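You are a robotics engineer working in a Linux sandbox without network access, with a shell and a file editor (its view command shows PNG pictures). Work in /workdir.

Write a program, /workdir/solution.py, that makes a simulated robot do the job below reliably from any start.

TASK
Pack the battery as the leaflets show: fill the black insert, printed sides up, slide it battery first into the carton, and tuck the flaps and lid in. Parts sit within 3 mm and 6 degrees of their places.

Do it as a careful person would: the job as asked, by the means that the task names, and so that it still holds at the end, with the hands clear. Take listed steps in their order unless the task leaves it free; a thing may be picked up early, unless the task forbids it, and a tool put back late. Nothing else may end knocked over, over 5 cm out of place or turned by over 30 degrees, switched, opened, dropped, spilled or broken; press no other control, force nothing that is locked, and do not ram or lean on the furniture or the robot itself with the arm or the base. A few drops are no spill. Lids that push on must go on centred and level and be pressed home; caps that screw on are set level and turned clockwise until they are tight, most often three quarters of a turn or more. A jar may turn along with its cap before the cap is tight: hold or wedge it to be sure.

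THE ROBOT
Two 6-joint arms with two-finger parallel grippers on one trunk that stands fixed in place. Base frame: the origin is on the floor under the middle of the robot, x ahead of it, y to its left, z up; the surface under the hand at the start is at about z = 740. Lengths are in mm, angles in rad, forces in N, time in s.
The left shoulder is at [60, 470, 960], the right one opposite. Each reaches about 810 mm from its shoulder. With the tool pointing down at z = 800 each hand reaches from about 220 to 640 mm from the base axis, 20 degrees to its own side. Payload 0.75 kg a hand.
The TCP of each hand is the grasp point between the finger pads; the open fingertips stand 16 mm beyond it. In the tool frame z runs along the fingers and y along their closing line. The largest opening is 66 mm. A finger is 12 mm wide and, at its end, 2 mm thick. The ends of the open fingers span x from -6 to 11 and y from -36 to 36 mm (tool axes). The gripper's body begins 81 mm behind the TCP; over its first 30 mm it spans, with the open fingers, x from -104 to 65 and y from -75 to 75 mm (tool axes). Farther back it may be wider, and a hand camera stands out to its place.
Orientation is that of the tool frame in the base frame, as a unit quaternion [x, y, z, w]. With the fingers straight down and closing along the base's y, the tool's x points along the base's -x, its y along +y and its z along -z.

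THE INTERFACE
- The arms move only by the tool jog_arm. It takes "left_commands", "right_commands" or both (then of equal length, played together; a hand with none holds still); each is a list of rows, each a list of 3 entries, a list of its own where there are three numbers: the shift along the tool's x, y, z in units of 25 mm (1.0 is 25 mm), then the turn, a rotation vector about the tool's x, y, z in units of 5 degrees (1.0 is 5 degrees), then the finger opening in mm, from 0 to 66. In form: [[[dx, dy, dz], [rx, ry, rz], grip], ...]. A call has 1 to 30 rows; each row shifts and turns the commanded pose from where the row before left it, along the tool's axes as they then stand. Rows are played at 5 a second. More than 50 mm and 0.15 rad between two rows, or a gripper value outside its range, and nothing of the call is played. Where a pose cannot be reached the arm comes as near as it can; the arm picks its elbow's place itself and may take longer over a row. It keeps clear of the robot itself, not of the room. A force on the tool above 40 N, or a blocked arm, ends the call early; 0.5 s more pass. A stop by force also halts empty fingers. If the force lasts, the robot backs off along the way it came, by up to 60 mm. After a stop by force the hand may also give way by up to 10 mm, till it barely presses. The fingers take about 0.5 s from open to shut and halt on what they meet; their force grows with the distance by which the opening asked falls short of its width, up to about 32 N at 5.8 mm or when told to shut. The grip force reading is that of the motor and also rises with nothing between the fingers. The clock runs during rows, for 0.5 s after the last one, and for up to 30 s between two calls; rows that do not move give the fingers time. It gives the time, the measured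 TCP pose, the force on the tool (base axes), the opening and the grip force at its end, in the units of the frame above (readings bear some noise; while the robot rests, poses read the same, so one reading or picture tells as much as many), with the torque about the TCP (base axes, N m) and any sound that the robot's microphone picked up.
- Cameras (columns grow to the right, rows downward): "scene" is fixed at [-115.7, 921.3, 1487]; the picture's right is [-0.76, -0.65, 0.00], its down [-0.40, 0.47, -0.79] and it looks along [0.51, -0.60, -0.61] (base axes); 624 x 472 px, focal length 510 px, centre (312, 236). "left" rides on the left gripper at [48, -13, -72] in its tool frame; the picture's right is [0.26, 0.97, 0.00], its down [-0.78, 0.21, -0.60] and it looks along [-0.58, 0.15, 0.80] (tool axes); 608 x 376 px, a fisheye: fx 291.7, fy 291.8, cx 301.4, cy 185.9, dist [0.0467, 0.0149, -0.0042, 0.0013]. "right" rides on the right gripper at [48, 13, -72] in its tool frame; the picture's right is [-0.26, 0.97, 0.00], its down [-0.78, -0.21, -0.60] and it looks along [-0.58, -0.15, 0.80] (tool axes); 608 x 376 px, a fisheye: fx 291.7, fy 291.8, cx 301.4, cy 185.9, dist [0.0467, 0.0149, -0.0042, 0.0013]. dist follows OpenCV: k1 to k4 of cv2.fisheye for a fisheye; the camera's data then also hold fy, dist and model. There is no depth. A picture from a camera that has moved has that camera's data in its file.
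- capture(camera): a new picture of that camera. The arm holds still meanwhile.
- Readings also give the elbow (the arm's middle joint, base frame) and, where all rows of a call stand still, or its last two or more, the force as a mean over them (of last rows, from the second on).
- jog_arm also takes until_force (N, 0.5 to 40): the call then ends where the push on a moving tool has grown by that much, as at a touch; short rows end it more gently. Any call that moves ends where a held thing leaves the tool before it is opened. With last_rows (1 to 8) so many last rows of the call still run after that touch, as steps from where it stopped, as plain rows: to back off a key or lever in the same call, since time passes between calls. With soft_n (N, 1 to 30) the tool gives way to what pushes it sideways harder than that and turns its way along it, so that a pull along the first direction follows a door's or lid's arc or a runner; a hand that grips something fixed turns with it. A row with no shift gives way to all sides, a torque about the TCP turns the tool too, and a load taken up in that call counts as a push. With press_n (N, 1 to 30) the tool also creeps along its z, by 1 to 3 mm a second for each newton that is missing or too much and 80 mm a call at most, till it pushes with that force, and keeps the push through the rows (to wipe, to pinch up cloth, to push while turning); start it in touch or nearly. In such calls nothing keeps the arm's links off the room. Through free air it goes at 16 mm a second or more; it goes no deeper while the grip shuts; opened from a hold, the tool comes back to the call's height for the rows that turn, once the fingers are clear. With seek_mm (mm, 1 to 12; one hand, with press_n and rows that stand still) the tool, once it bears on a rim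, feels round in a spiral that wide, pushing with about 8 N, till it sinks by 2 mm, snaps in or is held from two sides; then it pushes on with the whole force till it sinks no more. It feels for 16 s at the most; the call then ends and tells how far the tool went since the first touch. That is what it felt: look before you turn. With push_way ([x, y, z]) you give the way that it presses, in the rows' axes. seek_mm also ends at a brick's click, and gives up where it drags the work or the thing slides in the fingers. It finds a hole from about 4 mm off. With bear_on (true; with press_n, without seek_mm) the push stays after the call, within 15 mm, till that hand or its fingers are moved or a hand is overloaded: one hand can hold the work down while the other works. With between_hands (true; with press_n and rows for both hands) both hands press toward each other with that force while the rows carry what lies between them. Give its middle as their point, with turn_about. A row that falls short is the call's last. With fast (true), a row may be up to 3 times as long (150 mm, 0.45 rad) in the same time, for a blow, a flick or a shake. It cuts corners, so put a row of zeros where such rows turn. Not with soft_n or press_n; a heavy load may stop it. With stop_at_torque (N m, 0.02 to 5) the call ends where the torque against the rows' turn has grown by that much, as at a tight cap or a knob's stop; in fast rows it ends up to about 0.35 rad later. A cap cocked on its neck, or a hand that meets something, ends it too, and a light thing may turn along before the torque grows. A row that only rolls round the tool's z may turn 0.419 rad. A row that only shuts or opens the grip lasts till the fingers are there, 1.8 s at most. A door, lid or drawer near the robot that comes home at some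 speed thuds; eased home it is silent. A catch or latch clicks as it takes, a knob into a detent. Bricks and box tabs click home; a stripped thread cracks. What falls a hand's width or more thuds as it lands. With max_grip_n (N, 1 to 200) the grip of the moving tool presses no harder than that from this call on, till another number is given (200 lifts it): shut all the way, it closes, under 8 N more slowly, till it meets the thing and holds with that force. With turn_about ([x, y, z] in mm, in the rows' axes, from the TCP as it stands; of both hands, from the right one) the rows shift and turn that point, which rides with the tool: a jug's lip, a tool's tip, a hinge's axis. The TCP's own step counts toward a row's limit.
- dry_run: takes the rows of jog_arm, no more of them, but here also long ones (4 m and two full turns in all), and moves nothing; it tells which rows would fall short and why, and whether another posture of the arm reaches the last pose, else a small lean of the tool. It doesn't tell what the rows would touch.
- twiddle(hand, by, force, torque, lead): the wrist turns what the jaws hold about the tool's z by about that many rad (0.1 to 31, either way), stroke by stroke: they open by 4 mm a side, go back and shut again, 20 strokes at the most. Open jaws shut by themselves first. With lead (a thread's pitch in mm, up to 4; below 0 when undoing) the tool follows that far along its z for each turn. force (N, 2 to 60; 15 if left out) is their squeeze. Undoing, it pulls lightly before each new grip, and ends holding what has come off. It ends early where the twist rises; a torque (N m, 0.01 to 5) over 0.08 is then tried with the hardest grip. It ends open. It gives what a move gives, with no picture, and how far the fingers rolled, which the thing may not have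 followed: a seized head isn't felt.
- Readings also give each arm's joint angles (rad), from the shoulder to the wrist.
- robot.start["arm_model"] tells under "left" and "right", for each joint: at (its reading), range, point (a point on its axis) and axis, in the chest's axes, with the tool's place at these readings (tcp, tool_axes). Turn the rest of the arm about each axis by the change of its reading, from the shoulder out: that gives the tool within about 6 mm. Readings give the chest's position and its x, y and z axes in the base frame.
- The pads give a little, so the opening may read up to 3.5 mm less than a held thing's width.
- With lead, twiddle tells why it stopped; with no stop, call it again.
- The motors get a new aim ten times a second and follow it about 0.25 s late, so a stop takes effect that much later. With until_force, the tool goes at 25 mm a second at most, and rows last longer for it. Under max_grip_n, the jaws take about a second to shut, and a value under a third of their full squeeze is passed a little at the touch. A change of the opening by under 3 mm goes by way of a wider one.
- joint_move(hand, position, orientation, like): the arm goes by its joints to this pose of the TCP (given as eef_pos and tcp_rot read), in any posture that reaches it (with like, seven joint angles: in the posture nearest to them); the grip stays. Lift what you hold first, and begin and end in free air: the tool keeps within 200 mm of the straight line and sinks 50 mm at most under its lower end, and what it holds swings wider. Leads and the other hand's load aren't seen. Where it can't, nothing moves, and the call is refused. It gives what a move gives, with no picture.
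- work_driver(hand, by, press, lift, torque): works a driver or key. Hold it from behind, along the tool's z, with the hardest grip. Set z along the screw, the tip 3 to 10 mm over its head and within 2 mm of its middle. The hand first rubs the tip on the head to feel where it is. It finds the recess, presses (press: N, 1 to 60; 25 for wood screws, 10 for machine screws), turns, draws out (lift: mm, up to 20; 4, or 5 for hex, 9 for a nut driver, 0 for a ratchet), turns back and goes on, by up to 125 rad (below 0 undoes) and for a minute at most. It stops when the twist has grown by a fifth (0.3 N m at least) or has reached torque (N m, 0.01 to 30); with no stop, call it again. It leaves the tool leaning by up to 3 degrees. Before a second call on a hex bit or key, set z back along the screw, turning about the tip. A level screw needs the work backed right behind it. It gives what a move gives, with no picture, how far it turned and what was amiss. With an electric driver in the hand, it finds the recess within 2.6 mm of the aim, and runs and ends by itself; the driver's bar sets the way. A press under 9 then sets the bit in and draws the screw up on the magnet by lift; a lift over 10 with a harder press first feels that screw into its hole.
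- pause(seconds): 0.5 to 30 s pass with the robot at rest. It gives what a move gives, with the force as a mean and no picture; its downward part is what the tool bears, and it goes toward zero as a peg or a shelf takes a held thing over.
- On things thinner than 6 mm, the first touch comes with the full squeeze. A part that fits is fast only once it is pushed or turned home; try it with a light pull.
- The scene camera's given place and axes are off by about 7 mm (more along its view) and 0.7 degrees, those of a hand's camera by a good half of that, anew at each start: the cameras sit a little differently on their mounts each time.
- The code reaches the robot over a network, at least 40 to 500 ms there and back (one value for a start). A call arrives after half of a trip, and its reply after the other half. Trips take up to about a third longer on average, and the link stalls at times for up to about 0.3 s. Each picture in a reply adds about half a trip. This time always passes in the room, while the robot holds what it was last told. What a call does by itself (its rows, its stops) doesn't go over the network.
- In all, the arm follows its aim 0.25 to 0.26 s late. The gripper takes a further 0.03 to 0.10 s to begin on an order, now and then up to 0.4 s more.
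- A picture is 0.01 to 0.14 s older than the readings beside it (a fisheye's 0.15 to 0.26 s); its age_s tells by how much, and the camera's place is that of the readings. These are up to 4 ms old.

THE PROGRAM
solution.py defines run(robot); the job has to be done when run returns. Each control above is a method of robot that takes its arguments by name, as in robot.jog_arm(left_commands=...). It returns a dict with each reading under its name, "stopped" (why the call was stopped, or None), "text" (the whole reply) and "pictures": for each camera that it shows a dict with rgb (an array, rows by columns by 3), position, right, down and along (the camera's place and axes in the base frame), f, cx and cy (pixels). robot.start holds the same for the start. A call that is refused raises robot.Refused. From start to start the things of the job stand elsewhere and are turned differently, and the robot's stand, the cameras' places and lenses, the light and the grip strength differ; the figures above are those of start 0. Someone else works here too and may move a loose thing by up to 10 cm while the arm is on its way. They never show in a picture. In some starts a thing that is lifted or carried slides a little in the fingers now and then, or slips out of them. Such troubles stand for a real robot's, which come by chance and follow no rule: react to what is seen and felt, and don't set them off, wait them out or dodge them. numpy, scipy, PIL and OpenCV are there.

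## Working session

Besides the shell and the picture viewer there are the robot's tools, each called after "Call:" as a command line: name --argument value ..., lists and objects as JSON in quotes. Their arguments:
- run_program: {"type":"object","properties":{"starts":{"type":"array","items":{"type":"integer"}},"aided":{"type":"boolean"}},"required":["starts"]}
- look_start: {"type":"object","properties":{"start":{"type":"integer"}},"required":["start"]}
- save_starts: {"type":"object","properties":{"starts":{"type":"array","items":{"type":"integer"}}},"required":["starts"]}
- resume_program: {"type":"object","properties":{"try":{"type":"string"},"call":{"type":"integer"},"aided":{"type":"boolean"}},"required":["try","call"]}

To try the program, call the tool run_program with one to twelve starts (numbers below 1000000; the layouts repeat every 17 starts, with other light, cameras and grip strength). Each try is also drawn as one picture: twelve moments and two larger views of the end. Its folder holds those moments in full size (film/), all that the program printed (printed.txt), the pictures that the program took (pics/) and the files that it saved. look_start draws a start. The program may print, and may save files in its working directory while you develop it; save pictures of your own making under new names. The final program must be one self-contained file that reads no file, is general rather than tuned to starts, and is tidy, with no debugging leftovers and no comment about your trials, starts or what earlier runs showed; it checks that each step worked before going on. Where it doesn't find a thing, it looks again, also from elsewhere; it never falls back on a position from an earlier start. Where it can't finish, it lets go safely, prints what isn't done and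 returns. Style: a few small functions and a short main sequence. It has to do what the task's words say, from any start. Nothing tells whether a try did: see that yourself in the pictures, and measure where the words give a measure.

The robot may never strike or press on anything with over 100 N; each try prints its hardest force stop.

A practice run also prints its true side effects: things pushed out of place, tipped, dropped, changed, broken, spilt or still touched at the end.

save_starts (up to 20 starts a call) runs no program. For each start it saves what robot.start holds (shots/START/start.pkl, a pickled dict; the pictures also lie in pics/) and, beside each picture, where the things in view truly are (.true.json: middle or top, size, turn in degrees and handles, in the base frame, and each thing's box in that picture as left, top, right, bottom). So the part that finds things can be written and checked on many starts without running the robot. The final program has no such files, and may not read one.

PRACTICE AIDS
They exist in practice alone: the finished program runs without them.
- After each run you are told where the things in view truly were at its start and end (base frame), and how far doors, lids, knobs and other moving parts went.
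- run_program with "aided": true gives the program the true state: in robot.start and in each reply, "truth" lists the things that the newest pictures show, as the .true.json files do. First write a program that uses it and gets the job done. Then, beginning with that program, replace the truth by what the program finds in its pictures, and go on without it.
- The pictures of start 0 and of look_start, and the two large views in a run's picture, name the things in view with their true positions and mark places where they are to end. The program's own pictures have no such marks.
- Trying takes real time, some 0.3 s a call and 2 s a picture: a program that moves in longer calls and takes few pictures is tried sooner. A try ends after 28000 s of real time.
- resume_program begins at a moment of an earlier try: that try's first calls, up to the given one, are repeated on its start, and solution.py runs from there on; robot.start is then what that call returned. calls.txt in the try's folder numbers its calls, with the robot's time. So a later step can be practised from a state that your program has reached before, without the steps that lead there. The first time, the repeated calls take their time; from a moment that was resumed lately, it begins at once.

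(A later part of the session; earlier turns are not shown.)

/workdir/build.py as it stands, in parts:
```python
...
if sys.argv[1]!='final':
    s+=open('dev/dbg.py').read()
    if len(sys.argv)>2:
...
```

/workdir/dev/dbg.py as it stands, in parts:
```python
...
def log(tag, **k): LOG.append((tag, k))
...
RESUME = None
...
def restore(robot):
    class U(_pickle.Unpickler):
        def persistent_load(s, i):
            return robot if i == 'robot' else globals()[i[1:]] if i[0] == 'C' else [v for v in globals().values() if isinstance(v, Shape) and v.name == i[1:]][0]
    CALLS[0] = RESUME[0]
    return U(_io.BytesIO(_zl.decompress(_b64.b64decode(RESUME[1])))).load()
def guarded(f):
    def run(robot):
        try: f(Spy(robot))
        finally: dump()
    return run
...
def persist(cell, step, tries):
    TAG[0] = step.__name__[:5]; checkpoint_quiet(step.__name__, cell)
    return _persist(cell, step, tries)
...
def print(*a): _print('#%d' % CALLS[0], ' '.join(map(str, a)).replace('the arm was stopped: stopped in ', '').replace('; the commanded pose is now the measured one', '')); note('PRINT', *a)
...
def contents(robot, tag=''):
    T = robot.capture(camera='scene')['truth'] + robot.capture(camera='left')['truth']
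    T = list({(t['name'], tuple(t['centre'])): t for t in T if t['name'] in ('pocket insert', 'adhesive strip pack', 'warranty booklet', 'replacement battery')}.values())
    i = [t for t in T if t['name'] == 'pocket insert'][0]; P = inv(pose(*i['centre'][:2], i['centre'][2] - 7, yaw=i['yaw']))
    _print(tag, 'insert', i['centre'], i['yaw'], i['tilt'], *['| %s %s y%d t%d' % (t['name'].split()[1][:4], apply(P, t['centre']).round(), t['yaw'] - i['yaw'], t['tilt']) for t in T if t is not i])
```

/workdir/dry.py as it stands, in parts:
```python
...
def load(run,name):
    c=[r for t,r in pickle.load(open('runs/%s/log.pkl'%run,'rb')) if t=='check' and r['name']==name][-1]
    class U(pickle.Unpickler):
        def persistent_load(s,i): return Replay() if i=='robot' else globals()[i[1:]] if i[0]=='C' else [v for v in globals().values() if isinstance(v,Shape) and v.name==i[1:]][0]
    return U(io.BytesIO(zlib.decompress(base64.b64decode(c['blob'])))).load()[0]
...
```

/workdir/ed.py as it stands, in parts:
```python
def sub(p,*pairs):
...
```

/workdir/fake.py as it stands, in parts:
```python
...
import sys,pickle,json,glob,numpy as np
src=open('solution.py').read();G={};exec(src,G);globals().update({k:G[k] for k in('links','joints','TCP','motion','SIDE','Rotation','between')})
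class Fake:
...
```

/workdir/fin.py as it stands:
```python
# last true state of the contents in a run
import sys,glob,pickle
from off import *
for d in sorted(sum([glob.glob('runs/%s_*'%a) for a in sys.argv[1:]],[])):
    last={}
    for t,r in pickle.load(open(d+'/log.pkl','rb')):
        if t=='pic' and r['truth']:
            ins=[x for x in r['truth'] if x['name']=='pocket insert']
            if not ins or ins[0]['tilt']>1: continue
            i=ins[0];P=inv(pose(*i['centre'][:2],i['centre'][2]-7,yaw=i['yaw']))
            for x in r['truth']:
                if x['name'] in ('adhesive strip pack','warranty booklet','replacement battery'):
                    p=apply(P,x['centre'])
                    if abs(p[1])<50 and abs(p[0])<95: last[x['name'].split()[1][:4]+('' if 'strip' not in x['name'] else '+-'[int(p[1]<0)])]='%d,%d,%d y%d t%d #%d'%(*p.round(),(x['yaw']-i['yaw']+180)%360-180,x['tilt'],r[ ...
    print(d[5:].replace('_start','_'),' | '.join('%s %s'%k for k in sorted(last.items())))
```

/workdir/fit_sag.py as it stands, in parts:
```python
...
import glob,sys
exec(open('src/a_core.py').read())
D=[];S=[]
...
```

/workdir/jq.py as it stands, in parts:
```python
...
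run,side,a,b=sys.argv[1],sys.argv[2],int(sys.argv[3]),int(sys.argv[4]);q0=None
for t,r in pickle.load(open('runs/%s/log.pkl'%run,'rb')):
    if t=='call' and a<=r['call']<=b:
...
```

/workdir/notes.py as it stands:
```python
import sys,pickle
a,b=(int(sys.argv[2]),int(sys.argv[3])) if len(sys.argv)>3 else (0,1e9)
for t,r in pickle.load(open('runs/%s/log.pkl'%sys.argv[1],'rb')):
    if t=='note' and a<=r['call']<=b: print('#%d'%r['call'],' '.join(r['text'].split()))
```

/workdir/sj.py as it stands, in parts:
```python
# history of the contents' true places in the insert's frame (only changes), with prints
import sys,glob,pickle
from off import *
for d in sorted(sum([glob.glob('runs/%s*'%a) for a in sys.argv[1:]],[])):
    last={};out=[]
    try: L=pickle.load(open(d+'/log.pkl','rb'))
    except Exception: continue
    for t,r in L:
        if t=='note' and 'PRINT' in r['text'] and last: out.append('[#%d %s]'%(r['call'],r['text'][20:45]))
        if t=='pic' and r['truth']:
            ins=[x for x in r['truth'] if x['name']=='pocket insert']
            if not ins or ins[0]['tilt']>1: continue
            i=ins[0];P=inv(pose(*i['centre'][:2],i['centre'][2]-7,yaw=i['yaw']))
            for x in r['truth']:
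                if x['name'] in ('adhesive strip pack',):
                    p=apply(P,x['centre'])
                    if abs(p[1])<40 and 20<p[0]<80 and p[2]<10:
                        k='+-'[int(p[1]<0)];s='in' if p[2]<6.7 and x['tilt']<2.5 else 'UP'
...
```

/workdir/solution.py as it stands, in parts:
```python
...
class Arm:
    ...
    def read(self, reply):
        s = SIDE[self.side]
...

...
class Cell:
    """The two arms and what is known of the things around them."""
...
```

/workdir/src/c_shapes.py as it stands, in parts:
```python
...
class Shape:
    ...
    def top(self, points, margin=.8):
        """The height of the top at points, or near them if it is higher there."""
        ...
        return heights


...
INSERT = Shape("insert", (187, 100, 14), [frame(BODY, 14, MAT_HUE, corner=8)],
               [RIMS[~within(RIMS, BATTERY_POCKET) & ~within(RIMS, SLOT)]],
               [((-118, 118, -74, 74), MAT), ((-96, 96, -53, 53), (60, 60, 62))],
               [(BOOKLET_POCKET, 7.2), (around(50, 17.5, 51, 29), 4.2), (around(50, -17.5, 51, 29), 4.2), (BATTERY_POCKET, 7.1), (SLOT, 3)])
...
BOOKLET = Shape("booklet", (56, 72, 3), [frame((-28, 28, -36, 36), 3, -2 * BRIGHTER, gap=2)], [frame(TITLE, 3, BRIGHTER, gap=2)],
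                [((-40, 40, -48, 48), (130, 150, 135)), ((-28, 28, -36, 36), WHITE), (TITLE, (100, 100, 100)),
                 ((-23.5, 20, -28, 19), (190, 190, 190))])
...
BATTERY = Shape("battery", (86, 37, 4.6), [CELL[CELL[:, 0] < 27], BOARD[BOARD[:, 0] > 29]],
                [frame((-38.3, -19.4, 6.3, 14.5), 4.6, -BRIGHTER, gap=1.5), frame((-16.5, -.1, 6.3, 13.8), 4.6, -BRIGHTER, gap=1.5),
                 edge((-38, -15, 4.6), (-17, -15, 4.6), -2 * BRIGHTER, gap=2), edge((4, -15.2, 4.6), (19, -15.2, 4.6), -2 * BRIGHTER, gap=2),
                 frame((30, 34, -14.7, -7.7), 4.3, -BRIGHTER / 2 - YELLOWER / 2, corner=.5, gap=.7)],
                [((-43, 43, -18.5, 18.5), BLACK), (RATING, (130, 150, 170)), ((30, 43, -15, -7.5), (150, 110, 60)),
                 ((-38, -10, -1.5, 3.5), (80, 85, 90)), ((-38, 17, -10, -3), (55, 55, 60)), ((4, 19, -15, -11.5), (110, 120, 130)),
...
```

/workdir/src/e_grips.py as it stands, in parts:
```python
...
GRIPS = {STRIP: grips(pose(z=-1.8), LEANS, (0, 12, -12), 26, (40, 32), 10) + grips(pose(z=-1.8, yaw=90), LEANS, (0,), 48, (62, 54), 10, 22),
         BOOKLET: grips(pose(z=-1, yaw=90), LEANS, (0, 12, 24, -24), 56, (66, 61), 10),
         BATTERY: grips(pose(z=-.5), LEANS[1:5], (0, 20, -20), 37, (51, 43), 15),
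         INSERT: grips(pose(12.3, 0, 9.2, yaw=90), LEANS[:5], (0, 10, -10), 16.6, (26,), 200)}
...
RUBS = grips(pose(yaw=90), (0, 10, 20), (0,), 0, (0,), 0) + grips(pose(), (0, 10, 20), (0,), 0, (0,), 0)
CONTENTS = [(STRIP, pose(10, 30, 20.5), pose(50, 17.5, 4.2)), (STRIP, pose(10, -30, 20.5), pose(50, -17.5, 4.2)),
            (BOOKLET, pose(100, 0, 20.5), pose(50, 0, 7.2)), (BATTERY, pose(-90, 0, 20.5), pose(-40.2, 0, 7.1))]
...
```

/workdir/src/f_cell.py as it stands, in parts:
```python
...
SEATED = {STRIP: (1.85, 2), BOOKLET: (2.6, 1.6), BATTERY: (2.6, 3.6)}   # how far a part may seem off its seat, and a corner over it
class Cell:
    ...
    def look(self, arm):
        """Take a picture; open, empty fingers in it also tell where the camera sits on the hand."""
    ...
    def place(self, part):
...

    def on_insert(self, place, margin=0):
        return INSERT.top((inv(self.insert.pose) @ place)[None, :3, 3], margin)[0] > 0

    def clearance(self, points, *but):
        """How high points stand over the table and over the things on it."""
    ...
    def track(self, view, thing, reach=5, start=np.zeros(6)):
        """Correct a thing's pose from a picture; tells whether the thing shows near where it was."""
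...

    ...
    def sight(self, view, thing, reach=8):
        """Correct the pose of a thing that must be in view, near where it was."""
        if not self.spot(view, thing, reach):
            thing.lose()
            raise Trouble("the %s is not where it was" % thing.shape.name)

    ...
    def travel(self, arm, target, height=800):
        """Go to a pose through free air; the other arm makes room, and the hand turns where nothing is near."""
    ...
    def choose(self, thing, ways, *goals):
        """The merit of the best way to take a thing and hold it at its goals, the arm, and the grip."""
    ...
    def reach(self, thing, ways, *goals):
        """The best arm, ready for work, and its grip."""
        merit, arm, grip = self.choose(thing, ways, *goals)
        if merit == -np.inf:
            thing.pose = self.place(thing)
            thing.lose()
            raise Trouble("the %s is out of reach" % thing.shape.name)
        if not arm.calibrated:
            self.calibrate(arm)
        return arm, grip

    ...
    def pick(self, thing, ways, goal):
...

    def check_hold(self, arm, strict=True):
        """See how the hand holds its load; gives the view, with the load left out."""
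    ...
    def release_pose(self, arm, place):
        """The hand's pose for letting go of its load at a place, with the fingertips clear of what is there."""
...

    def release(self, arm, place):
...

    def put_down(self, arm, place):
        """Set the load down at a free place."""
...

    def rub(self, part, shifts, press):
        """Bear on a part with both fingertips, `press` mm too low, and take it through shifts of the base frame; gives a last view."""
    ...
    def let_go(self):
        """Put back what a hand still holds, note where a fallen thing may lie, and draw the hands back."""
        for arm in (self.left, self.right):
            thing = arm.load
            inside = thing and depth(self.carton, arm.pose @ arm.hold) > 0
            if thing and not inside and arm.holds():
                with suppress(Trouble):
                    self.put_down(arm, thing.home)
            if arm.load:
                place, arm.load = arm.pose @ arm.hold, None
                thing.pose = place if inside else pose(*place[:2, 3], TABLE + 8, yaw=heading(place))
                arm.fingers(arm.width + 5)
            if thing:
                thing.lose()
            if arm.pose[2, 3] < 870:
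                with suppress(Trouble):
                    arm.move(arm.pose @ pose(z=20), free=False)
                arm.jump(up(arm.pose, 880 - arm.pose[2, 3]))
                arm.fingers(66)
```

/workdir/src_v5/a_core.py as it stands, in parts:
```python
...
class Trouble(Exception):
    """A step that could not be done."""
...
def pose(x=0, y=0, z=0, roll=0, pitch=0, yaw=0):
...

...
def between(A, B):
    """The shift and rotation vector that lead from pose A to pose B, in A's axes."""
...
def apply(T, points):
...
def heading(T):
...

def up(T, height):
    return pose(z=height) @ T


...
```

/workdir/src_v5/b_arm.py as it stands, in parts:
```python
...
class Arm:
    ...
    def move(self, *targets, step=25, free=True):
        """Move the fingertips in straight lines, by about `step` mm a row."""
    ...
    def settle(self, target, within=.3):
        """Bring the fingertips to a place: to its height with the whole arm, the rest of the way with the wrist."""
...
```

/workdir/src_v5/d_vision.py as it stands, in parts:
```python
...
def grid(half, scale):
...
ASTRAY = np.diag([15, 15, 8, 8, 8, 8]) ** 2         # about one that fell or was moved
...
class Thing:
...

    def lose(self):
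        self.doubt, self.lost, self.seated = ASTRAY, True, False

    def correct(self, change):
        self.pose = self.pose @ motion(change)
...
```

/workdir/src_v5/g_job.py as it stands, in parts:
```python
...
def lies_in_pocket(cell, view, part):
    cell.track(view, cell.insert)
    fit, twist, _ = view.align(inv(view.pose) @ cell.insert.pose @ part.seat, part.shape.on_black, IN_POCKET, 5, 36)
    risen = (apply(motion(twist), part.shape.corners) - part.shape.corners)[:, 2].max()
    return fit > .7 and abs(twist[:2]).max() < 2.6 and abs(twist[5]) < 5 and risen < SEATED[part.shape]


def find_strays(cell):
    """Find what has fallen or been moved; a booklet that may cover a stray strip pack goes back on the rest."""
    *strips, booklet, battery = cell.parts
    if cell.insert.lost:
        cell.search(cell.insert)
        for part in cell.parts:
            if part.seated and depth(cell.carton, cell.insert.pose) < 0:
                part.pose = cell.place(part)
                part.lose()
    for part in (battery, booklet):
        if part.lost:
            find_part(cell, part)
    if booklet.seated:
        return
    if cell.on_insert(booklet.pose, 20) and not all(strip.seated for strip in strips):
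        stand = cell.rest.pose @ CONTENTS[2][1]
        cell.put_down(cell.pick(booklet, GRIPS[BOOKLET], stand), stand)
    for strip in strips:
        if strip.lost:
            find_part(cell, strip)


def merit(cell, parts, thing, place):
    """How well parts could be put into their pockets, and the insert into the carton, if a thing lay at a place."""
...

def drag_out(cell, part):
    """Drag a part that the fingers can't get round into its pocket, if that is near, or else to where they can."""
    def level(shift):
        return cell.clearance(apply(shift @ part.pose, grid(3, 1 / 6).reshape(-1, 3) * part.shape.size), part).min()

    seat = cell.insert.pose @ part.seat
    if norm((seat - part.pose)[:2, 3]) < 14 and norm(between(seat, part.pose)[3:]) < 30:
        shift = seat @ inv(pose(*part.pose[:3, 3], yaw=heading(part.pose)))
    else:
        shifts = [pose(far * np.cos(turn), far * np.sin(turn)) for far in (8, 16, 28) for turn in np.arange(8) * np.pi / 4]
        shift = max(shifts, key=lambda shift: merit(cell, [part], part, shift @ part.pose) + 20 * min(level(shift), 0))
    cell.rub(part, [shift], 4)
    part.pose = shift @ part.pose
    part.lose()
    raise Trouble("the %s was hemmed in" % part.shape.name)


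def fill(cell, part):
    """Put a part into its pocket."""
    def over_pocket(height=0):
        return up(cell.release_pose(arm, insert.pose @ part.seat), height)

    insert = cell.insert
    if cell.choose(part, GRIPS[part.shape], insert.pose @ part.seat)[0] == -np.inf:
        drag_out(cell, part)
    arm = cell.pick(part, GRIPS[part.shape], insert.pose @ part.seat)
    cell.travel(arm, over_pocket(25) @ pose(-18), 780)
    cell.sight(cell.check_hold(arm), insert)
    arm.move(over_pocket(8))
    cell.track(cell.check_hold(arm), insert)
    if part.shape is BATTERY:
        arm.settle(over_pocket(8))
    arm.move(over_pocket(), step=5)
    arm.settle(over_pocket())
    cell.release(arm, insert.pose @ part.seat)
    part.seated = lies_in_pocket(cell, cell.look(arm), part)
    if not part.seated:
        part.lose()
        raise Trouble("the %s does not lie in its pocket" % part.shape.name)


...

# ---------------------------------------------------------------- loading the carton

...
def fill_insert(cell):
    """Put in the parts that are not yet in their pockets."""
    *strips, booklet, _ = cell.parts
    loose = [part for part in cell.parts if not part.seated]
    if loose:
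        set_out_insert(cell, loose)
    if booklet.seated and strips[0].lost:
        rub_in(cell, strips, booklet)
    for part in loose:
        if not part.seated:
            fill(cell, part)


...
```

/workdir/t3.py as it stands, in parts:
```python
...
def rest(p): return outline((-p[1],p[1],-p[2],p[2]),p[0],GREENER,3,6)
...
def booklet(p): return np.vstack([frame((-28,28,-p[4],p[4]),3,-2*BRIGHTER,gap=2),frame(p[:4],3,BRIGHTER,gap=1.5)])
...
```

```bash
cd /workdir && python3 - <<'E'
from ed import sub
sub('src/a_core.py','''def up(T, height):''','''def level(T):
    return pose(*T[:3, 3], yaw=heading(T))


def up(T, height):''')
sub('src/g_job.py',
'''    return fit > .7 and abs(twist[:2]).max() < 2.6 and abs(twist[5]) < 5 and risen < SEATED[part.shape]
''','''    return fit > .7 and abs(twist[5]) < 5 and np.less([abs(twist[:2]).max(), risen], SEATED[part.shape]).all()


def check_seats(cell, view, parts):
    """Make sure that these parts lie in their pockets."""
    strays = [part for part in parts if not lies_in_pocket(cell, view, part)]
    for part in strays:
        cell.lose(part)
    if strays:
        raise Trouble("the %s does not lie in its pocket" % strays[0].shape.name)
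''',
'''                part.pose = cell.place(part)
                part.lose()
''','''                cell.lose(part)
''',
'''    if cell.on_insert(booklet.pose, 20) and not all(strip.seated for strip in strips):
        stand = cell.rest.pose @ CONTENTS[2][1]
        cell.put_down(cell.pick(booklet, GRIPS[BOOKLET], stand), stand)
''','''    if cell.on_insert(booklet.pose, 20) and not all(strip.seated for strip in strips):
        stand = cell.rest.pose @ CONTENTS[2][1]
        cell.put_down(take(cell, booklet, stand), stand)
''',
('def drag_out(cell, part):','# ---------------------------------------------------------------- loading'),
'''def drag_out(cell, part):
    """Drag a part into its pocket, if that is near, or down from what it leans on, or to where the fingers get round it."""
    def room(shift):
        under = cell.clearance(apply(shift @ part.pose, grid(3, 1 / 6).reshape(-1, 3) * part.shape.size), part)
        return merit(cell, [part], part, shift @ part.pose) + 20 * min(under.min(), 0)

    seat, downhill = cell.insert.pose @ part.seat, part.pose[:2, 2]
    if norm((seat - part.pose)[:2, 3]) < 14 and norm(between(seat, part.pose)[3:]) < 30:
        shifts = [turn @ seat @ inv(level(part.pose)) for turn in [np.eye(4)] + CIRCLES * (part.shape is BOOKLET)]
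    elif norm(downhill) > .2:
        shifts = [pose(*20 * downhill / norm(downhill), -4)]
    else:
        shifts = [max([pose(far * np.cos(turn), far * np.sin(turn)) for far in (8, 16, 28) for turn in np.arange(8) * np.pi / 4], key=room)]
    cell.rub(part, shifts, 4)
    part.pose = shifts[0] @ part.pose
    cell.lose(part)
    raise Trouble("the %s had to be dragged" % part.shape.name)


def take(cell, part, goal):
    """Pick a part up to bring it to a goal, unless it leans steeply or is hemmed in; gives the arm."""
    if part.pose[2, 2] < .92 or cell.choose(part, GRIPS[part.shape], goal)[0] == -np.inf:
        drag_out(cell, part)
    return cell.pick(part, GRIPS[part.shape], goal)


def fill(cell, part):
    """Put a part into its pocket."""
    def over_pocket(height=0):
        return up(cell.release_pose(arm, insert.pose @ part.seat), height)

    insert = cell.insert
    arm = take(cell, part, insert.pose @ part.seat)
    cell.travel(arm, over_pocket(25) @ pose(-18), 780)
    cell.sight(cell.check_hold(arm), insert)
    arm.move(over_pocket(8))
    cell.track(cell.check_hold(arm), insert)
    if part.shape is BATTERY:
        arm.settle(over_pocket(8))
    arm.move(over_pocket(), step=5)
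    arm.settle(over_pocket())
    cell.release(arm, insert.pose @ part.seat)
    part.seated = True
    check_seats(cell, cell.look(arm), [twin for twin in cell.parts if twin.shape is part.shape and twin.seated])


def rub_in(cell, strips, booklet):
    """Rub the booklet round, so that strip packs that have jumped under it slip back and let it lie flat."""
    check_seats(cell, cell.rub(booklet, CIRCLES, 4), [booklet])
    for strip in strips:
        strip.lost, strip.seated = False, True


''',
'''    loose = [part for part in cell.parts if not part.seated]
''','''    strips.sort(key=lambda strip: (not cell.on_insert(strip.pose), -round(strip.pose[2, 3] / 8)))
    loose = [part for part in (*strips, booklet, battery) if not part.seated]
''','''    *strips, booklet, _ = cell.parts
''','''    *strips, booklet, battery = cell.parts
''',
'''    """Put in the parts that are not yet in their pockets."""''','''    """Put in the parts that are not yet in their pockets; of the strip packs, one that lies in the other's way goes first."""''')
sub('src/f_cell.py','''            thing.pose = self.place(thing)
            thing.lose()
''','''            self.lose(thing)
''','''    def on_insert(self, place, margin=0):
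        return INSERT.top((inv(self.insert.pose) @ place)[None, :3, 3], margin)[0] > 0
''','''    def lose(self, thing):
        """Note that a thing has to be found again."""
        thing.pose, thing.doubt, thing.lost, thing.seated = self.place(thing), ASTRAY, True, False

    def on_insert(self, place, margin=0):
        middle = (inv(self.insert.pose) @ place)[None, :3, 3]
        return INSERT.top(middle, margin)[0] > 0 and middle[0, 2] > -2
''','''            thing.lose()
            raise Trouble("the %s is not where''','''            self.lose(thing)
            raise Trouble("the %s is not where''','''            if thing:
                thing.lose()''','''            if thing:
                self.lose(thing)''')
sub('src/d_vision.py','''    def lose(self):
        self.doubt, self.lost, self.seated = ASTRAY, True, False

''','')
sub('src/e_grips.py','CONTENTS = [','CIRCLES = [pose(7 * np.cos(turn), 7 * np.sin(turn)) for turn in np.arange(25) * np.pi / 3]\nCONTENTS = [')
E
grep -n "on_insert\|lose(" src/*.py; sed -i 's/thing.lose()/c.lose(thing)/' t47.py; cat dev/z1.py dev/r2.py dev/r3.py
```

```text
src/f_cell.py:40:    def lose(self, thing):
src/f_cell.py:44:    def on_insert(self, place, margin=0):
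src/f_cell.py:59:        edges = thing.shape.marks if marks else thing.shape.on_black if self.on_insert(place) else thing.shape.edges
src/f_cell.py:106:            self.lose(thing)
src/f_cell.py:178:            self.lose(thing)
src/f_cell.py:200:            if thing.seat is not None and self.on_insert(thing.pose, 30):
src/f_cell.py:289:                self.lose(thing)
src/g_job.py:18:    part.seated = cell.on_insert(part.pose) and lies_in_pocket(cell, view, part)
src/g_job.py:32:        cell.lose(part)
src/g_job.py:44:                cell.lose(part)
src/g_job.py:50:    if cell.on_insert(booklet.pose, 20) and not all(strip.seated for strip in strips):
src/g_job.py:72:    insert, parts = cell.insert, [part for part in parts if not cell.on_insert(part.pose)]
src/g_job.py:100:    cell.lose(part)
src/g_job.py:218:    strips.sort(key=lambda strip: (not cell.on_insert(strip.pose), -round(strip.pose[2, 3] / 8)))
_run = run
def run(robot):
    _run(robot)
    if robot.start.get('truth'):
        try: contents(robot, 'END')
        except Exception as e: _print('no end truth', e)
run = guarded(run)
def run(robot):
    cell, = restore(robot)
    contents(robot, 'begin')
    _rub = Cell.rub
    def rub(self, *a):
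        _rub(self, *a); contents(robot, 'rubbed')
    Cell.rub = rub
    try:
        for step, tries in ((load_carton, 4), (push_home, 3)):
            persist(cell, step, tries)
    except Trouble as t: print('Not done', t)
    truth(robot, 'end'); contents(robot, 'end')
run = guarded(run)
def run(robot):
    cell, = restore(robot)
    _rel = Cell.release
    def rel(self, arm, place):
        _rel(self, arm, place); truth(robot, 'released')
    Cell.release = rel
    try:
        for step, tries in ((load_carton, 4), (push_home, 3)):
            persist(cell, step, tries)
    except Trouble as t: print('Not done', t)
    truth(robot, 'end')
run = guarded(run)
```

```bash
cd /workdir && cat > multi.py <<'E'
# multi.py main.py run:checkpoint ... -> solution.py that picks the checkpoint by the robot's time
import sys,glob,pickle
s=''.join(open(f).read() for f in sorted(glob.glob('src/*.py')))+open('dev/dbg.py').read();R={}
for a in sys.argv[2:]:
    run,name=a.split(':');run=run.replace('_','_start')
    c=[r for t,r in pickle.load(open('runs/%s/log.pkl'%run,'rb')) if t=='check' and r['name']==name][-1]
    t={int(l.split()[0]):float(l.split()[1]) for l in open('runs/%s/calls.txt'%run) if l[0].isdigit()}[c['call']]
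    R[t]=(c['call'],c['blob']);print(run,c['call'],t)
s+='RESUMES = %r\n_restore = restore\ndef restore(robot):\n    global RESUME\n    RESUME = RESUMES[min(RESUMES, key=lambda t: abs(t - robot.start["time"]))]\n    return _restore(robot)\n'%R
s+=open('dev/'+sys.argv[1]).read()
open('solution.py','w').write(s.rstrip()+'\n');compile(s,'solution.py','exec')
E
cat > dev/r4.py <<'E'
# fill the insert from a checkpoint, then stop
class Stop(Exception): pass
def bring_to_mouth(cell): raise Stop()
def run(robot):
    cell, = restore(robot)
    _rub = Cell.rub
    def rub(self, *a):
        v = _rub(self, *a); contents(robot, 'rubbed'); return v
    Cell.rub = rub
    try: persist(cell, load_carton, 9)
    except Stop: print('filled')
    except Trouble as t: print('Not done', t)
    contents(robot, 'end')
run = guarded(run)
E
python3 multi.py r4.py 049_41:trouble5 049_34:trouble1 049_34:trouble16 049_35:trouble1 049_39:trouble1 049_40:trouble4
```

```text
049_start41 276 495.1
049_start34 39 85.2
049_start34 442 872.9
049_start35 54 113.1
049_start39 37 69.9
049_start40 189 410.5
```

Call:
resume_program --try "049_start41" --call 276 --aided true

```text
start 41: the program ran to its end; ended at 744 s after 129 calls; force stops 0; side effects: none; picture: runs/056_start41/film.png
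truly, at the start (base frame, mm): pocket insert middle [237.0, 213.0, 747.0], turned -111.0 degrees; replacement battery middle [449.0, 154.0, 762.0], turned -88.0 degrees; warranty booklet middle [457.0, -35.0, 761.0], turned -88.0 degrees; adhesive strip pack middle [423.0, 53.0, 761.0], turned -88.0 degrees; adhesive strip pack middle [483.0, 56.0, 761.0], turned -88.0 degrees; open battery carton middle [320.0, 490.0, 780.0], turned 180.0 degrees; dust flap middle [376.0, 382.0, 781.0], turned to 105.0 degrees (shut 0.0, open 150.0); tuck tongue middle [320.0, 366.0, 768.0], turned to 80.0 degrees (shut -20.0, open 90.0); carton lid middle [320.0, 381.0, 769.0], turned to 100.0 degrees (shut 0.0, open 175.0); dust flap middle [264.0, 382.0, 781.0], turned to 105.0 degrees (shut 0.0, open 150.0); leaflet middle [549.0, 523.0, 873.0], turned -97.0 degrees; parts rest middle [452.0, 65.0, 750.0], turned -88.0 degrees; leaflet middle [656.0, 64.0, 873.0], turned -86.0 degrees; white cell nest middle [475.0, -288.0, 746.0], turned -90.0 degrees; blue cell nest middle [475.0, -373.0, 746.0], turned -90.0 degrees; slim sample battery middle [625.0, -297.0, 762.0], turned 0.0 degrees
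truly, at the end (base frame, mm): pocket insert middle [331.0, 59.0, 747.0], turned -88.0 degrees; replacement battery middle [330.0, 100.0, 749.0], turned -88.0 degrees; warranty booklet middle [333.0, 9.0, 749.0], turned -89.0 degrees; open battery carton middle [320.0, 490.0, 780.0], turned 180.0 degrees; parts rest middle [452.0, 65.0, 750.0], turned -88.0 degrees; yellow cell nest middle [475.0, -458.0, 746.0], turned -90.0 degrees; blue cell nest middle [475.0, -373.0, 746.0], turned -90.0 degrees; leaflet middle [656.0, 64.0, 873.0], turned -86.0 degrees; white cell nest middle [475.0, -288.0, 746.0], turned -90.0 degrees; tuck tongue middle [320.0, 366.0, 768.0], turned to 80.0 degrees (shut -20.0, open 90.0); carton lid middle [320.0, 381.0, 769.0], turned to 100.0 degrees (shut 0.0, open 175.0); dust flap middle [376.0, 382.0, 781.0], turned to 105.0 degrees (shut 0.0, open 150.0); long sample battery middle [625.0, -453.0, 762.0], turned 0.0 degrees; short sample battery middle [625.0, -375.0, 762.0], turned 0.0 degrees; cell rest middle [625.0, -375.0, 750.0], turned -90.0 degrees; slim sample battery middle [625.0, -297.0, 762.0], turned 0.0 degrees
truly, parts that move: dust flap turns from 0 (shut) to 150 (open) degrees: 105 at the start, 105 to 105 on the way, 105 at the end; tuck tongue turns from -20 (shut) to 90 (open) degrees: 80 at the start, 80 to 80 on the way, 80 at the end; carton lid turns from 0 (shut) to 175 (open) degrees: 100 at the start, 100 to 100 on the way, 100 at the end; dust flap turns from 0 (shut) to 150 (open) degrees: 105 at the start, 105 to 105 on the way, 105 at the end; dust flap turns from 0 (shut) to 150 (open) degrees: 105 at the start, 105 to 105 on the way, 105 at the end
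rubbed insert [331.0, 60.0, 747.0] -87.0 0 | batt [-40.   0.   9.] y-1 t0 | book [101. 121.  21.] y-1 t0 | stri [ 50. -20.   5.] y0 t0 | stri [50. 16.  5.] y-1 t0
#332 Trying again: the strip pack had to be dragged
#358 Trying again: row 9 (right hand): the held thing left the tool
#403 filled
end insert [331.0, 59.0, 747.0] -88.0 0 | batt [-41.   0.   9.] y0 t0 | book [50.  0.  9.] y-1 t0
```

Call:
resume_program --try "049_start34" --call 39 --aided true

```text
start 34: the program ran to its end; ended at 319 s after 170 calls; force stops 0; side effects: none; picture: runs/057_start34/film.png
truly, at the start (base frame, mm): pocket insert middle [276.0, 124.0, 747.0], turned 93.0 degrees; replacement battery middle [417.0, 294.0, 762.0], turned -81.0 degrees; warranty booklet middle [446.0, 107.0, 761.0], turned -81.0 degrees; adhesive strip pack middle [403.0, 191.0, 761.0], turned -81.0 degrees; adhesive strip pack middle [462.0, 200.0, 761.0], turned -81.0 degrees; open battery carton middle [370.0, 490.0, 780.0], turned 180.0 degrees; dust flap middle [425.0, 382.0, 781.0], turned to 105.0 degrees (shut 0.0, open 150.0); carton lid middle [369.0, 381.0, 769.0], turned to 100.0 degrees (shut 0.0, open 175.0); tuck tongue middle [369.0, 366.0, 768.0], turned to 80.0 degrees (shut -20.0, open 90.0); dust flap middle [313.0, 383.0, 781.0], turned to 105.0 degrees (shut 0.0, open 150.0); parts rest middle [431.0, 205.0, 750.0], turned -81.0 degrees; leaflet middle [670.0, 57.0, 873.0], turned -90.0 degrees; leaflet middle [723.0, 527.0, 873.0], turned -95.0 degrees; white cell nest middle [525.0, -288.0, 746.0], turned -90.0 degrees
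truly, at the end (base frame, mm): pocket insert middle [327.0, 90.0, 747.0], turned -82.0 degrees; replacement battery middle [321.0, 130.0, 749.0], turned -82.0 degrees; warranty booklet middle [335.0, 40.0, 749.0], turned -82.0 degrees; open battery carton middle [370.0, 490.0, 780.0], turned 180.0 degrees; parts rest middle [431.0, 205.0, 750.0], turned -81.0 degrees; tuck tongue middle [369.0, 366.0, 768.0], turned to 80.0 degrees (shut -20.0, open 90.0); carton lid middle [369.0, 381.0, 769.0], turned to 100.0 degrees (shut 0.0, open 175.0); yellow cell nest middle [525.0, -458.0, 746.0], turned -90.0 degrees; blue cell nest middle [525.0, -373.0, 746.0], turned -90.0 degrees; leaflet middle [670.0, 57.0, 873.0], turned -90.0 degrees; white cell nest middle [525.0, -288.0, 746.0], turned -90.0 degrees; long sample battery middle [675.0, -453.0, 762.0], turned 0.0 degrees; short sample battery middle [675.0, -375.0, 762.0], turned 0.0 degrees; cell rest middle [675.0, -375.0, 750.0], turned -90.0 degrees; slim sample battery middle [675.0, -297.0, 762.0], turned 0.0 degrees
truly, parts that move: dust flap turns from 0 (shut) to 150 (open) degrees: 105 at the start, 105 to 105 on the way, 105 at the end; carton lid turns from 0 (shut) to 175 (open) degrees: 100 at the start, 100 to 100 on the way, 100 at the end; tuck tongue turns from -20 (shut) to 90 (open) degrees: 80 at the start, 80 to 80 on the way, 80 at the end; dust flap turns from 0 (shut) to 150 (open) degrees: 105 at the start, 105 to 105 on the way, 105 at the end; dust flap turns from 0 (shut) to 150 (open) degrees: 105 at the start, 105 to 105 on the way, 105 at the end
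#207 filled
end insert [327.0, 90.0, 747.0] -82.0 0 | batt [-40.  -0.   9.] y0 t0 | book [51.  1.  9.] y0 t0 | stri [ 50. -17.   5.] y1 t0
```

Call:
resume_program --try "049_start34" --call 442 --aided true

```text
start 34: the program ran to its end; ended at 1112 s after 152 calls; force stops 0; side effects: none; picture: runs/058_start34/film.png
truly, at the start (base frame, mm): pocket insert middle [276.0, 124.0, 747.0], turned 93.0 degrees; replacement battery middle [417.0, 294.0, 762.0], turned -81.0 degrees; warranty booklet middle [446.0, 107.0, 761.0], turned -81.0 degrees; adhesive strip pack middle [403.0, 191.0, 761.0], turned -81.0 degrees; adhesive strip pack middle [462.0, 200.0, 761.0], turned -81.0 degrees; open battery carton middle [370.0, 490.0, 780.0], turned 180.0 degrees; dust flap middle [425.0, 382.0, 781.0], turned to 105.0 degrees (shut 0.0, open 150.0); carton lid middle [369.0, 381.0, 769.0], turned to 100.0 degrees (shut 0.0, open 175.0); tuck tongue middle [369.0, 366.0, 768.0], turned to 80.0 degrees (shut -20.0, open 90.0); dust flap middle [313.0, 383.0, 781.0], turned to 105.0 degrees (shut 0.0, open 150.0); parts rest middle [431.0, 205.0, 750.0], turned -81.0 degrees; leaflet middle [670.0, 57.0, 873.0], turned -90.0 degrees; leaflet middle [723.0, 527.0, 873.0], turned -95.0 degrees; white cell nest middle [525.0, -288.0, 746.0], turned -90.0 degrees
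truly, at the end (base frame, mm): pocket insert middle [325.0, 90.0, 747.0], turned -82.0 degrees; replacement battery middle [319.0, 130.0, 749.0], turned -81.0 degrees; warranty booklet middle [332.0, 40.0, 749.0], turned -82.0 degrees; open battery carton middle [370.0, 490.0, 780.0], turned 180.0 degrees; parts rest middle [431.0, 205.0, 750.0], turned -81.0 degrees; tuck tongue middle [369.0, 366.0, 768.0], turned to 80.0 degrees (shut -20.0, open 90.0); carton lid middle [369.0, 381.0, 769.0], turned to 100.0 degrees (shut 0.0, open 175.0); yellow cell nest middle [525.0, -458.0, 746.0], turned -90.0 degrees; blue cell nest middle [525.0, -373.0, 746.0], turned -90.0 degrees; leaflet middle [670.0, 57.0, 873.0], turned -90.0 degrees; white cell nest middle [525.0, -288.0, 746.0], turned -90.0 degrees; long sample battery middle [675.0, -453.0, 762.0], turned 0.0 degrees; short sample battery middle [675.0, -375.0, 762.0], turned 0.0 degrees; cell rest middle [675.0, -375.0, 750.0], turned -90.0 degrees; slim sample battery middle [675.0, -297.0, 762.0], turned 0.0 degrees
truly, parts that move: dust flap turns from 0 (shut) to 150 (open) degrees: 105 at the start, 105 to 105 on the way, 105 at the end; carton lid turns from 0 (shut) to 175 (open) degrees: 100 at the start, 100 to 100 on the way, 100 at the end; tuck tongue turns from -20 (shut) to 90 (open) degrees: 80 at the start, 80 to 80 on the way, 80 at the end; dust flap turns from 0 (shut) to 150 (open) degrees: 105 at the start, 105 to 105 on the way, 105 at the end; dust flap turns from 0 (shut) to 150 (open) degrees: 105 at the start, 105 to 105 on the way, 105 at the end
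rubbed insert [325.0, 90.0, 747.0] -82.0 0 | batt [-162.  100.   17.] y1 t31 | book [50. -0.  9.] y0 t0
#456 Trying again: the battery had to be dragged
rubbed insert [325.0, 90.0, 747.0] -82.0 0 | batt [-161.  100.   17.] y1 t30 | book [50. -0.  9.] y0 t0
#476 Trying again: the battery had to be dragged
rubbed insert [325.0, 90.0, 747.0] -82.0 0 | batt [-158.   98.   17.] y1 t27 | book [50. -0.  9.] y0 t0
#490 Trying again: the battery had to be dragged
rubbed insert [325.0, 90.0, 747.0] -82.0 0 | batt [-157.   97.   16.] y1 t26 | book [50. -0.  9.] y0 t0
#504 Trying again: the battery had to be dragged
rubbed insert [325.0, 90.0, 747.0] -82.0 0 | batt [-156.   97.   16.] y2 t27 | book [50. -0.  9.] y0 t0
#518 Trying again: the battery had to be dragged
rubbed insert [325.0, 90.0, 747.0] -82.0 0 | batt [-155.   94.   15.] y3 t23 | book [50. -0.  9.] y0 t0
#532 Trying again: the battery had to be dragged
rubbed insert [325.0, 90.0, 747.0] -82.0 0 | batt [-156.   91.    8.] y6 t0 | book [50. -0.  9.] y0 t0
#546 Trying again: the battery had to be dragged
#592 filled
end insert [325.0, 90.0, 747.0] -82.0 0 | batt [-40.  -0.   9.] y1 t0 | book [50. -0.  9.] y0 t0
```

Call:
resume_program --try "049_start35" --call 54 --aided true

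```text
start 35: the program ran to its end; ended at 355 s after 132 calls; force stops 0; side effects: none; picture: runs/059_start35/film.png
truly, at the start (base frame, mm): pocket insert middle [335.0, 31.0, 747.0], turned -99.0 degrees; replacement battery middle [479.0, 58.0, 762.0], turned -88.0 degrees; warranty booklet middle [487.0, -132.0, 761.0], turned -88.0 degrees; adhesive strip pack middle [453.0, -43.0, 761.0], turned -88.0 degrees; adhesive strip pack middle [513.0, -41.0, 761.0], turned -88.0 degrees; open battery carton middle [370.0, 340.0, 780.0], turned 180.0 degrees; parts rest middle [483.0, -32.0, 750.0], turned -88.0 degrees; dust flap middle [314.0, 232.0, 781.0], turned to 105.0 degrees (shut 0.0, open 150.0); tuck tongue middle [370.0, 216.0, 768.0], turned to 80.0 degrees (shut -20.0, open 90.0); carton lid middle [370.0, 231.0, 769.0], turned to 100.0 degrees (shut 0.0, open 175.0); dust flap middle [426.0, 232.0, 781.0], turned to 105.0 degrees (shut 0.0, open 150.0); leaflet middle [675.0, -81.0, 873.0], turned -88.0 degrees; white cell nest middle [525.0, -438.0, 746.0], turned -90.0 degrees; blue cell nest middle [525.0, -523.0, 746.0], turned -90.0 degrees; slim sample battery middle [675.0, -447.0, 762.0], turned 0.0 degrees
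truly, at the end (base frame, mm): pocket insert middle [334.0, 31.0, 747.0], turned -99.0 degrees; replacement battery middle [341.0, 70.0, 749.0], turned -99.0 degrees; warranty booklet middle [327.0, -18.0, 749.0], turned -99.0 degrees; open battery carton middle [370.0, 340.0, 780.0], turned 180.0 degrees; tuck tongue middle [370.0, 216.0, 768.0], turned to 80.0 degrees (shut -20.0, open 90.0); carton lid middle [370.0, 231.0, 769.0], turned to 100.0 degrees (shut 0.0, open 175.0); dust flap middle [314.0, 232.0, 781.0], turned to 105.0 degrees (shut 0.0, open 150.0); dust flap middle [426.0, 232.0, 781.0], turned to 105.0 degrees (shut 0.0, open 150.0); parts rest middle [483.0, -32.0, 750.0], turned -88.0 degrees; white cell nest middle [525.0, -438.0, 746.0], turned -90.0 degrees; blue cell nest middle [525.0, -523.0, 746.0], turned -90.0 degrees; leaflet middle [675.0, -81.0, 873.0], turned -88.0 degrees; yellow cell nest middle [525.0, -608.0, 746.0], turned -90.0 degrees; slim sample battery middle [675.0, -447.0, 762.0], turned 0.0 degrees; short sample battery middle [675.0, -525.0, 762.0], turned 0.0 degrees; cell rest middle [675.0, -525.0, 750.0], turned -90.0 degrees
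truly, parts that move: dust flap turns from 0 (shut) to 150 (open) degrees: 105 at the start, 105 to 105 on the way, 105 at the end; tuck tongue turns from -20 (shut) to 90 (open) degrees: 80 at the start, 80 to 80 on the way, 80 at the end; carton lid turns from 0 (shut) to 175 (open) degrees: 100 at the start, 100 to 100 on the way, 100 at the end; dust flap turns from 0 (shut) to 150 (open) degrees: 105 at the start, 105 to 105 on the way, 105 at the end; dust flap turns from 0 (shut) to 150 (open) degrees: 105 at the start, 105 to 105 on the way, 105 at the end
#122 Trying again: the strip pack does not lie in its pocket
#184 filled
end insert [334.0, 31.0, 747.0] -99.0 0 | batt [-40.   1.   9.] y0 t0 | book [49.  1.  9.] y0 t0
```

Call:
resume_program --try "049_start39" --call 37 --aided true

```text
start 39: the program ran to its end; ended at 303 s after 158 calls; force stops 0; side effects: none; picture: runs/060_start39/film.png
truly, at the start (base frame, mm): pocket insert middle [331.0, 127.0, 747.0], turned -102.0 degrees; replacement battery middle [490.0, 247.0, 762.0], turned -91.0 degrees; warranty booklet middle [486.0, 57.0, 761.0], turned -91.0 degrees; adhesive strip pack middle [458.0, 148.0, 761.0], turned -91.0 degrees; adhesive strip pack middle [518.0, 147.0, 761.0], turned -91.0 degrees; open battery carton middle [420.0, 440.0, 780.0], turned 180.0 degrees; dust flap middle [364.0, 332.0, 781.0], turned to 105.0 degrees (shut 0.0, open 150.0); tuck tongue middle [420.0, 316.0, 768.0], turned to 80.0 degrees (shut -20.0, open 90.0); carton lid middle [420.0, 331.0, 769.0], turned to 100.0 degrees (shut 0.0, open 175.0); dust flap middle [476.0, 332.0, 781.0], turned to 105.0 degrees (shut 0.0, open 150.0); parts rest middle [488.0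, 157.0, 750.0], turned -91.0 degrees; white cell nest middle [575.0, -338.0, 746.0], turned -90.0 degrees; leaflet middle [740.0, 30.0, 873.0], turned -88.0 degrees
truly, at the end (base frame, mm): pocket insert middle [331.0, 127.0, 747.0], turned -102.0 degrees; replacement battery middle [339.0, 166.0, 749.0], turned -102.0 degrees; warranty booklet middle [321.0, 78.0, 749.0], turned -102.0 degrees; open battery carton middle [420.0, 440.0, 780.0], turned 180.0 degrees; parts rest middle [488.0, 157.0, 750.0], turned -91.0 degrees; tuck tongue middle [420.0, 316.0, 768.0], turned to 80.0 degrees (shut -20.0, open 90.0); carton lid middle [420.0, 331.0, 769.0], turned to 100.0 degrees (shut 0.0, open 175.0); blue cell nest middle [575.0, -423.0, 746.0], turned -90.0 degrees; yellow cell nest middle [575.0, -508.0, 746.0], turned -90.0 degrees; white cell nest middle [575.0, -338.0, 746.0], turned -90.0 degrees; leaflet middle [740.0, 30.0, 873.0], turned -88.0 degrees
truly, parts that move: dust flap turns from 0 (shut) to 150 (open) degrees: 105 at the start, 105 to 105 on the way, 105 at the end; tuck tongue turns from -20 (shut) to 90 (open) degrees: 80 at the start, 80 to 80 on the way, 80 at the end; carton lid turns from 0 (shut) to 175 (open) degrees: 100 at the start, 100 to 100 on the way, 100 at the end; dust flap turns from 0 (shut) to 150 (open) degrees: 105 at the start, 105 to 105 on the way, 105 at the end; dust flap turns from 0 (shut) to 150 (open) degrees: 105 at the start, 105 to 105 on the way, 105 at the end
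#193 filled
end insert [331.0, 127.0, 747.0] -102.0 0 | batt [-40.  -0.   9.] y0 t0 | book [50.  0.  9.] y0 t0 | stri [ 51. -18.   5.] y-1 t0
```

Call:
resume_program --try "049_start40" --call 189 --aided true

```text
start 40: the program ran to its end; ended at 593 s after 98 calls; force stops 0; side effects: none; picture: runs/061_start40/film.png
truly, at the start (base frame, mm): pocket insert middle [270.0, 175.0, 747.0], turned -78.0 degrees; replacement battery middle [421.0, 94.0, 762.0], turned -87.0 degrees; warranty booklet middle [429.0, -95.0, 761.0], turned -87.0 degrees; adhesive strip pack middle [395.0, -7.0, 761.0], turned -87.0 degrees; adhesive strip pack middle [455.0, -4.0, 761.0], turned -87.0 degrees; open battery carton middle [320.0, 390.0, 780.0], turned 180.0 degrees; dust flap middle [376.0, 282.0, 781.0], turned to 105.0 degrees (shut 0.0, open 150.0); tuck tongue middle [320.0, 266.0, 768.0], turned to 80.0 degrees (shut -20.0, open 90.0); carton lid middle [320.0, 281.0, 769.0], turned to 100.0 degrees (shut 0.0, open 175.0); dust flap middle [264.0, 282.0, 781.0], turned to 105.0 degrees (shut 0.0, open 150.0); parts rest middle [425.0, 4.0, 750.0], turned -87.0 degrees; leaflet middle [615.0, -35.0, 873.0], turned -95.0 degrees; leaflet middle [633.0, 426.0, 873.0], turned -88.0 degrees; white cell nest middle [475.0, -388.0, 746.0], turned -90.0 degrees
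truly, at the end (base frame, mm): pocket insert middle [276.0, 127.0, 747.0], turned -80.0 degrees; replacement battery middle [270.0, 166.0, 749.0], turned -80.0 degrees; warranty booklet middle [286.0, 77.0, 749.0], turned -80.0 degrees; open battery carton middle [320.0, 390.0, 780.0], turned 180.0 degrees; tuck tongue middle [320.0, 266.0, 768.0], turned to 80.0 degrees (shut -20.0, open 90.0); dust flap middle [264.0, 282.0, 781.0], turned to 105.0 degrees (shut 0.0, open 150.0); carton lid middle [320.0, 281.0, 769.0], turned to 100.0 degrees (shut 0.0, open 175.0); dust flap middle [376.0, 282.0, 781.0], turned to 105.0 degrees (shut 0.0, open 150.0); parts rest middle [425.0, 4.0, 750.0], turned -87.0 degrees; white cell nest middle [475.0, -388.0, 746.0], turned -90.0 degrees; blue cell nest middle [475.0, -473.0, 746.0], turned -90.0 degrees; yellow cell nest middle [475.0, -558.0, 746.0], turned -90.0 degrees; slim sample battery middle [625.0, -397.0, 762.0], turned 0.0 degrees; short sample battery middle [625.0, -475.0, 762.0], turned 0.0 degrees; leaflet middle [615.0, -35.0, 873.0], turned -95.0 degrees; cell rest middle [625.0, -475.0, 750.0], turned -90.0 degrees
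truly, parts that move: dust flap turns from 0 (shut) to 150 (open) degrees: 105 at the start, 105 to 105 on the way, 105 at the end; tuck tongue turns from -20 (shut) to 90 (open) degrees: 80 at the start, 80 to 80 on the way, 80 at the end; carton lid turns from 0 (shut) to 175 (open) degrees: 100 at the start, 100 to 100 on the way, 100 at the end; dust flap turns from 0 (shut) to 150 (open) degrees: 105 at the start, 105 to 105 on the way, 105 at the end; dust flap turns from 0 (shut) to 150 (open) degrees: 105 at the start, 105 to 105 on the way, 105 at the end
#285 filled
end insert [276.0, 127.0, 747.0] -80.0 0 | batt [-39.   1.   9.] y0 t0 | book [51.  1.  9.] y0 t0 | stri [ 50. -18.   5.] y0 t0 | stri [51. 18.  5.] y0 t0
```

```bash
cd /workdir && python3 notes.py 059_start35 95 135 | grep -E 'PRINT|misfit|GRASP|ADOPT' | cut -c1-180; python3 sj.py 059 056; python3 fin.py 056 057 058 059 060 061; for r in 057_start34 060_start39; do python3 notes.py $r | grep misfit; done
```

```text
#100 GRASP left strip pack level [426.29 -15.85 746.06 -0. 0. -85.77] grip [-12. 0. -0.72 0. 10. 180. ] got [-11.13 -0.02 -0.63]
#119 misfit strip pack True [-0.01 0.31 -0.6 -1.27 0.92 0.26] 1.00 146/146
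#119 misfit strip pack False [-0.05 -0.58 0.69 0.58 -0.16 0.77] 0.63 73/129
#122 PRINT Trying again: the strip pack does not lie in its pocket
#123 ADOPT strip pack True [307.05 -13.11 743.57 -0.16 1.3 -99.4 ] -> [307.11 -13.15 743.83 -0. 0. -99.12] level
#123 misfit strip pack True [ 0.07 -0.8 0.07 -0.18 1.15 0.36] 0.95 139/146
056_41 #277 -in #277 +UP[48, 22, 8] #327 +in [#332 the strip pack had to be ] [#358 the arm was stopped: stop] [#403 ]
056_41 batt -41,0,9 y0 t0 #403 | book 50,0,9 y-1 t0 #403 | stri+ 49,17,5 y0 t0 #403 | stri- 50,-18,5 y0 t0 #403
057_34 batt -40,0,9 y0 t0 #207 | book 51,1,9 y0 t0 #207 | stri+ 50,18,5 y0 t0 #207 | stri- 50,-17,5 y1 t0 #207
058_34 batt -40,0,9 y1 t0 #592 | book 50,0,9 y0 t0 #592 | stri+ 50,18,5 y1 t0 #451 | stri- 50,-17,5 y0 t0 #451
059_35 batt -40,1,9 y0 t0 #184 | book 49,1,9 y0 t0 #184 | stri+ 51,18,5 y0 t0 #184 | stri- 50,-18,5 y0 t0 #184
060_39 batt -40,0,9 y0 t0 #193 | book 50,0,9 y0 t0 #193 | stri+ 50,17,5 y0 t0 #193 | stri- 51,-18,5 y-1 t0 #193
061_40 batt -39,1,9 y0 t0 #285 | book 51,1,9 y0 t0 #285 | stri+ 51,18,5 y0 t0 #285 | stri- 50,-18,5 y0 t0 #285
#96 misfit strip pack True [-0.63 0.87 -0.12 0.24 0.06 -0.09] 1.00 146/146
#129 misfit strip pack True [ 0.13 0.82 -0.04 -0.68 -0.85 -0.51] 1.00 139/139
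#129 misfit strip pack True [-0.46 -0.65 -0.06 -1.07 -0.93 0.14] 1.00 146/146
#154 misfit booklet True [ 0.18 -0.18 -0.12 -0.2 0.15 -0.21] 0.98 160/164
#207 misfit battery True [-1.05 0.04 1.47 -2.04 0.14 0.1 ] 0.81 80/95
#75 misfit strip pack True [ 0.44 -0.7 0.16 -0.83 -0.79 -0.63] 1.00 146/146
#109 misfit strip pack True [-0.49 -0.3 0.09 -0.62 -0.61 -0.07] 1.00 144/146
#109 misfit strip pack True [ 0.93 -0.96 -0.32 -1.37 -1.31 -0.17] 1.00 139/139
#148 misfit booklet True [-0.34 0.79 0.55 0.09 -0.41 -0.35] 1.00 162/164
#193 misfit battery True [-0.35 -0.84 1.34 -0.82 -0.62 0.13] 0.85 79/95
```

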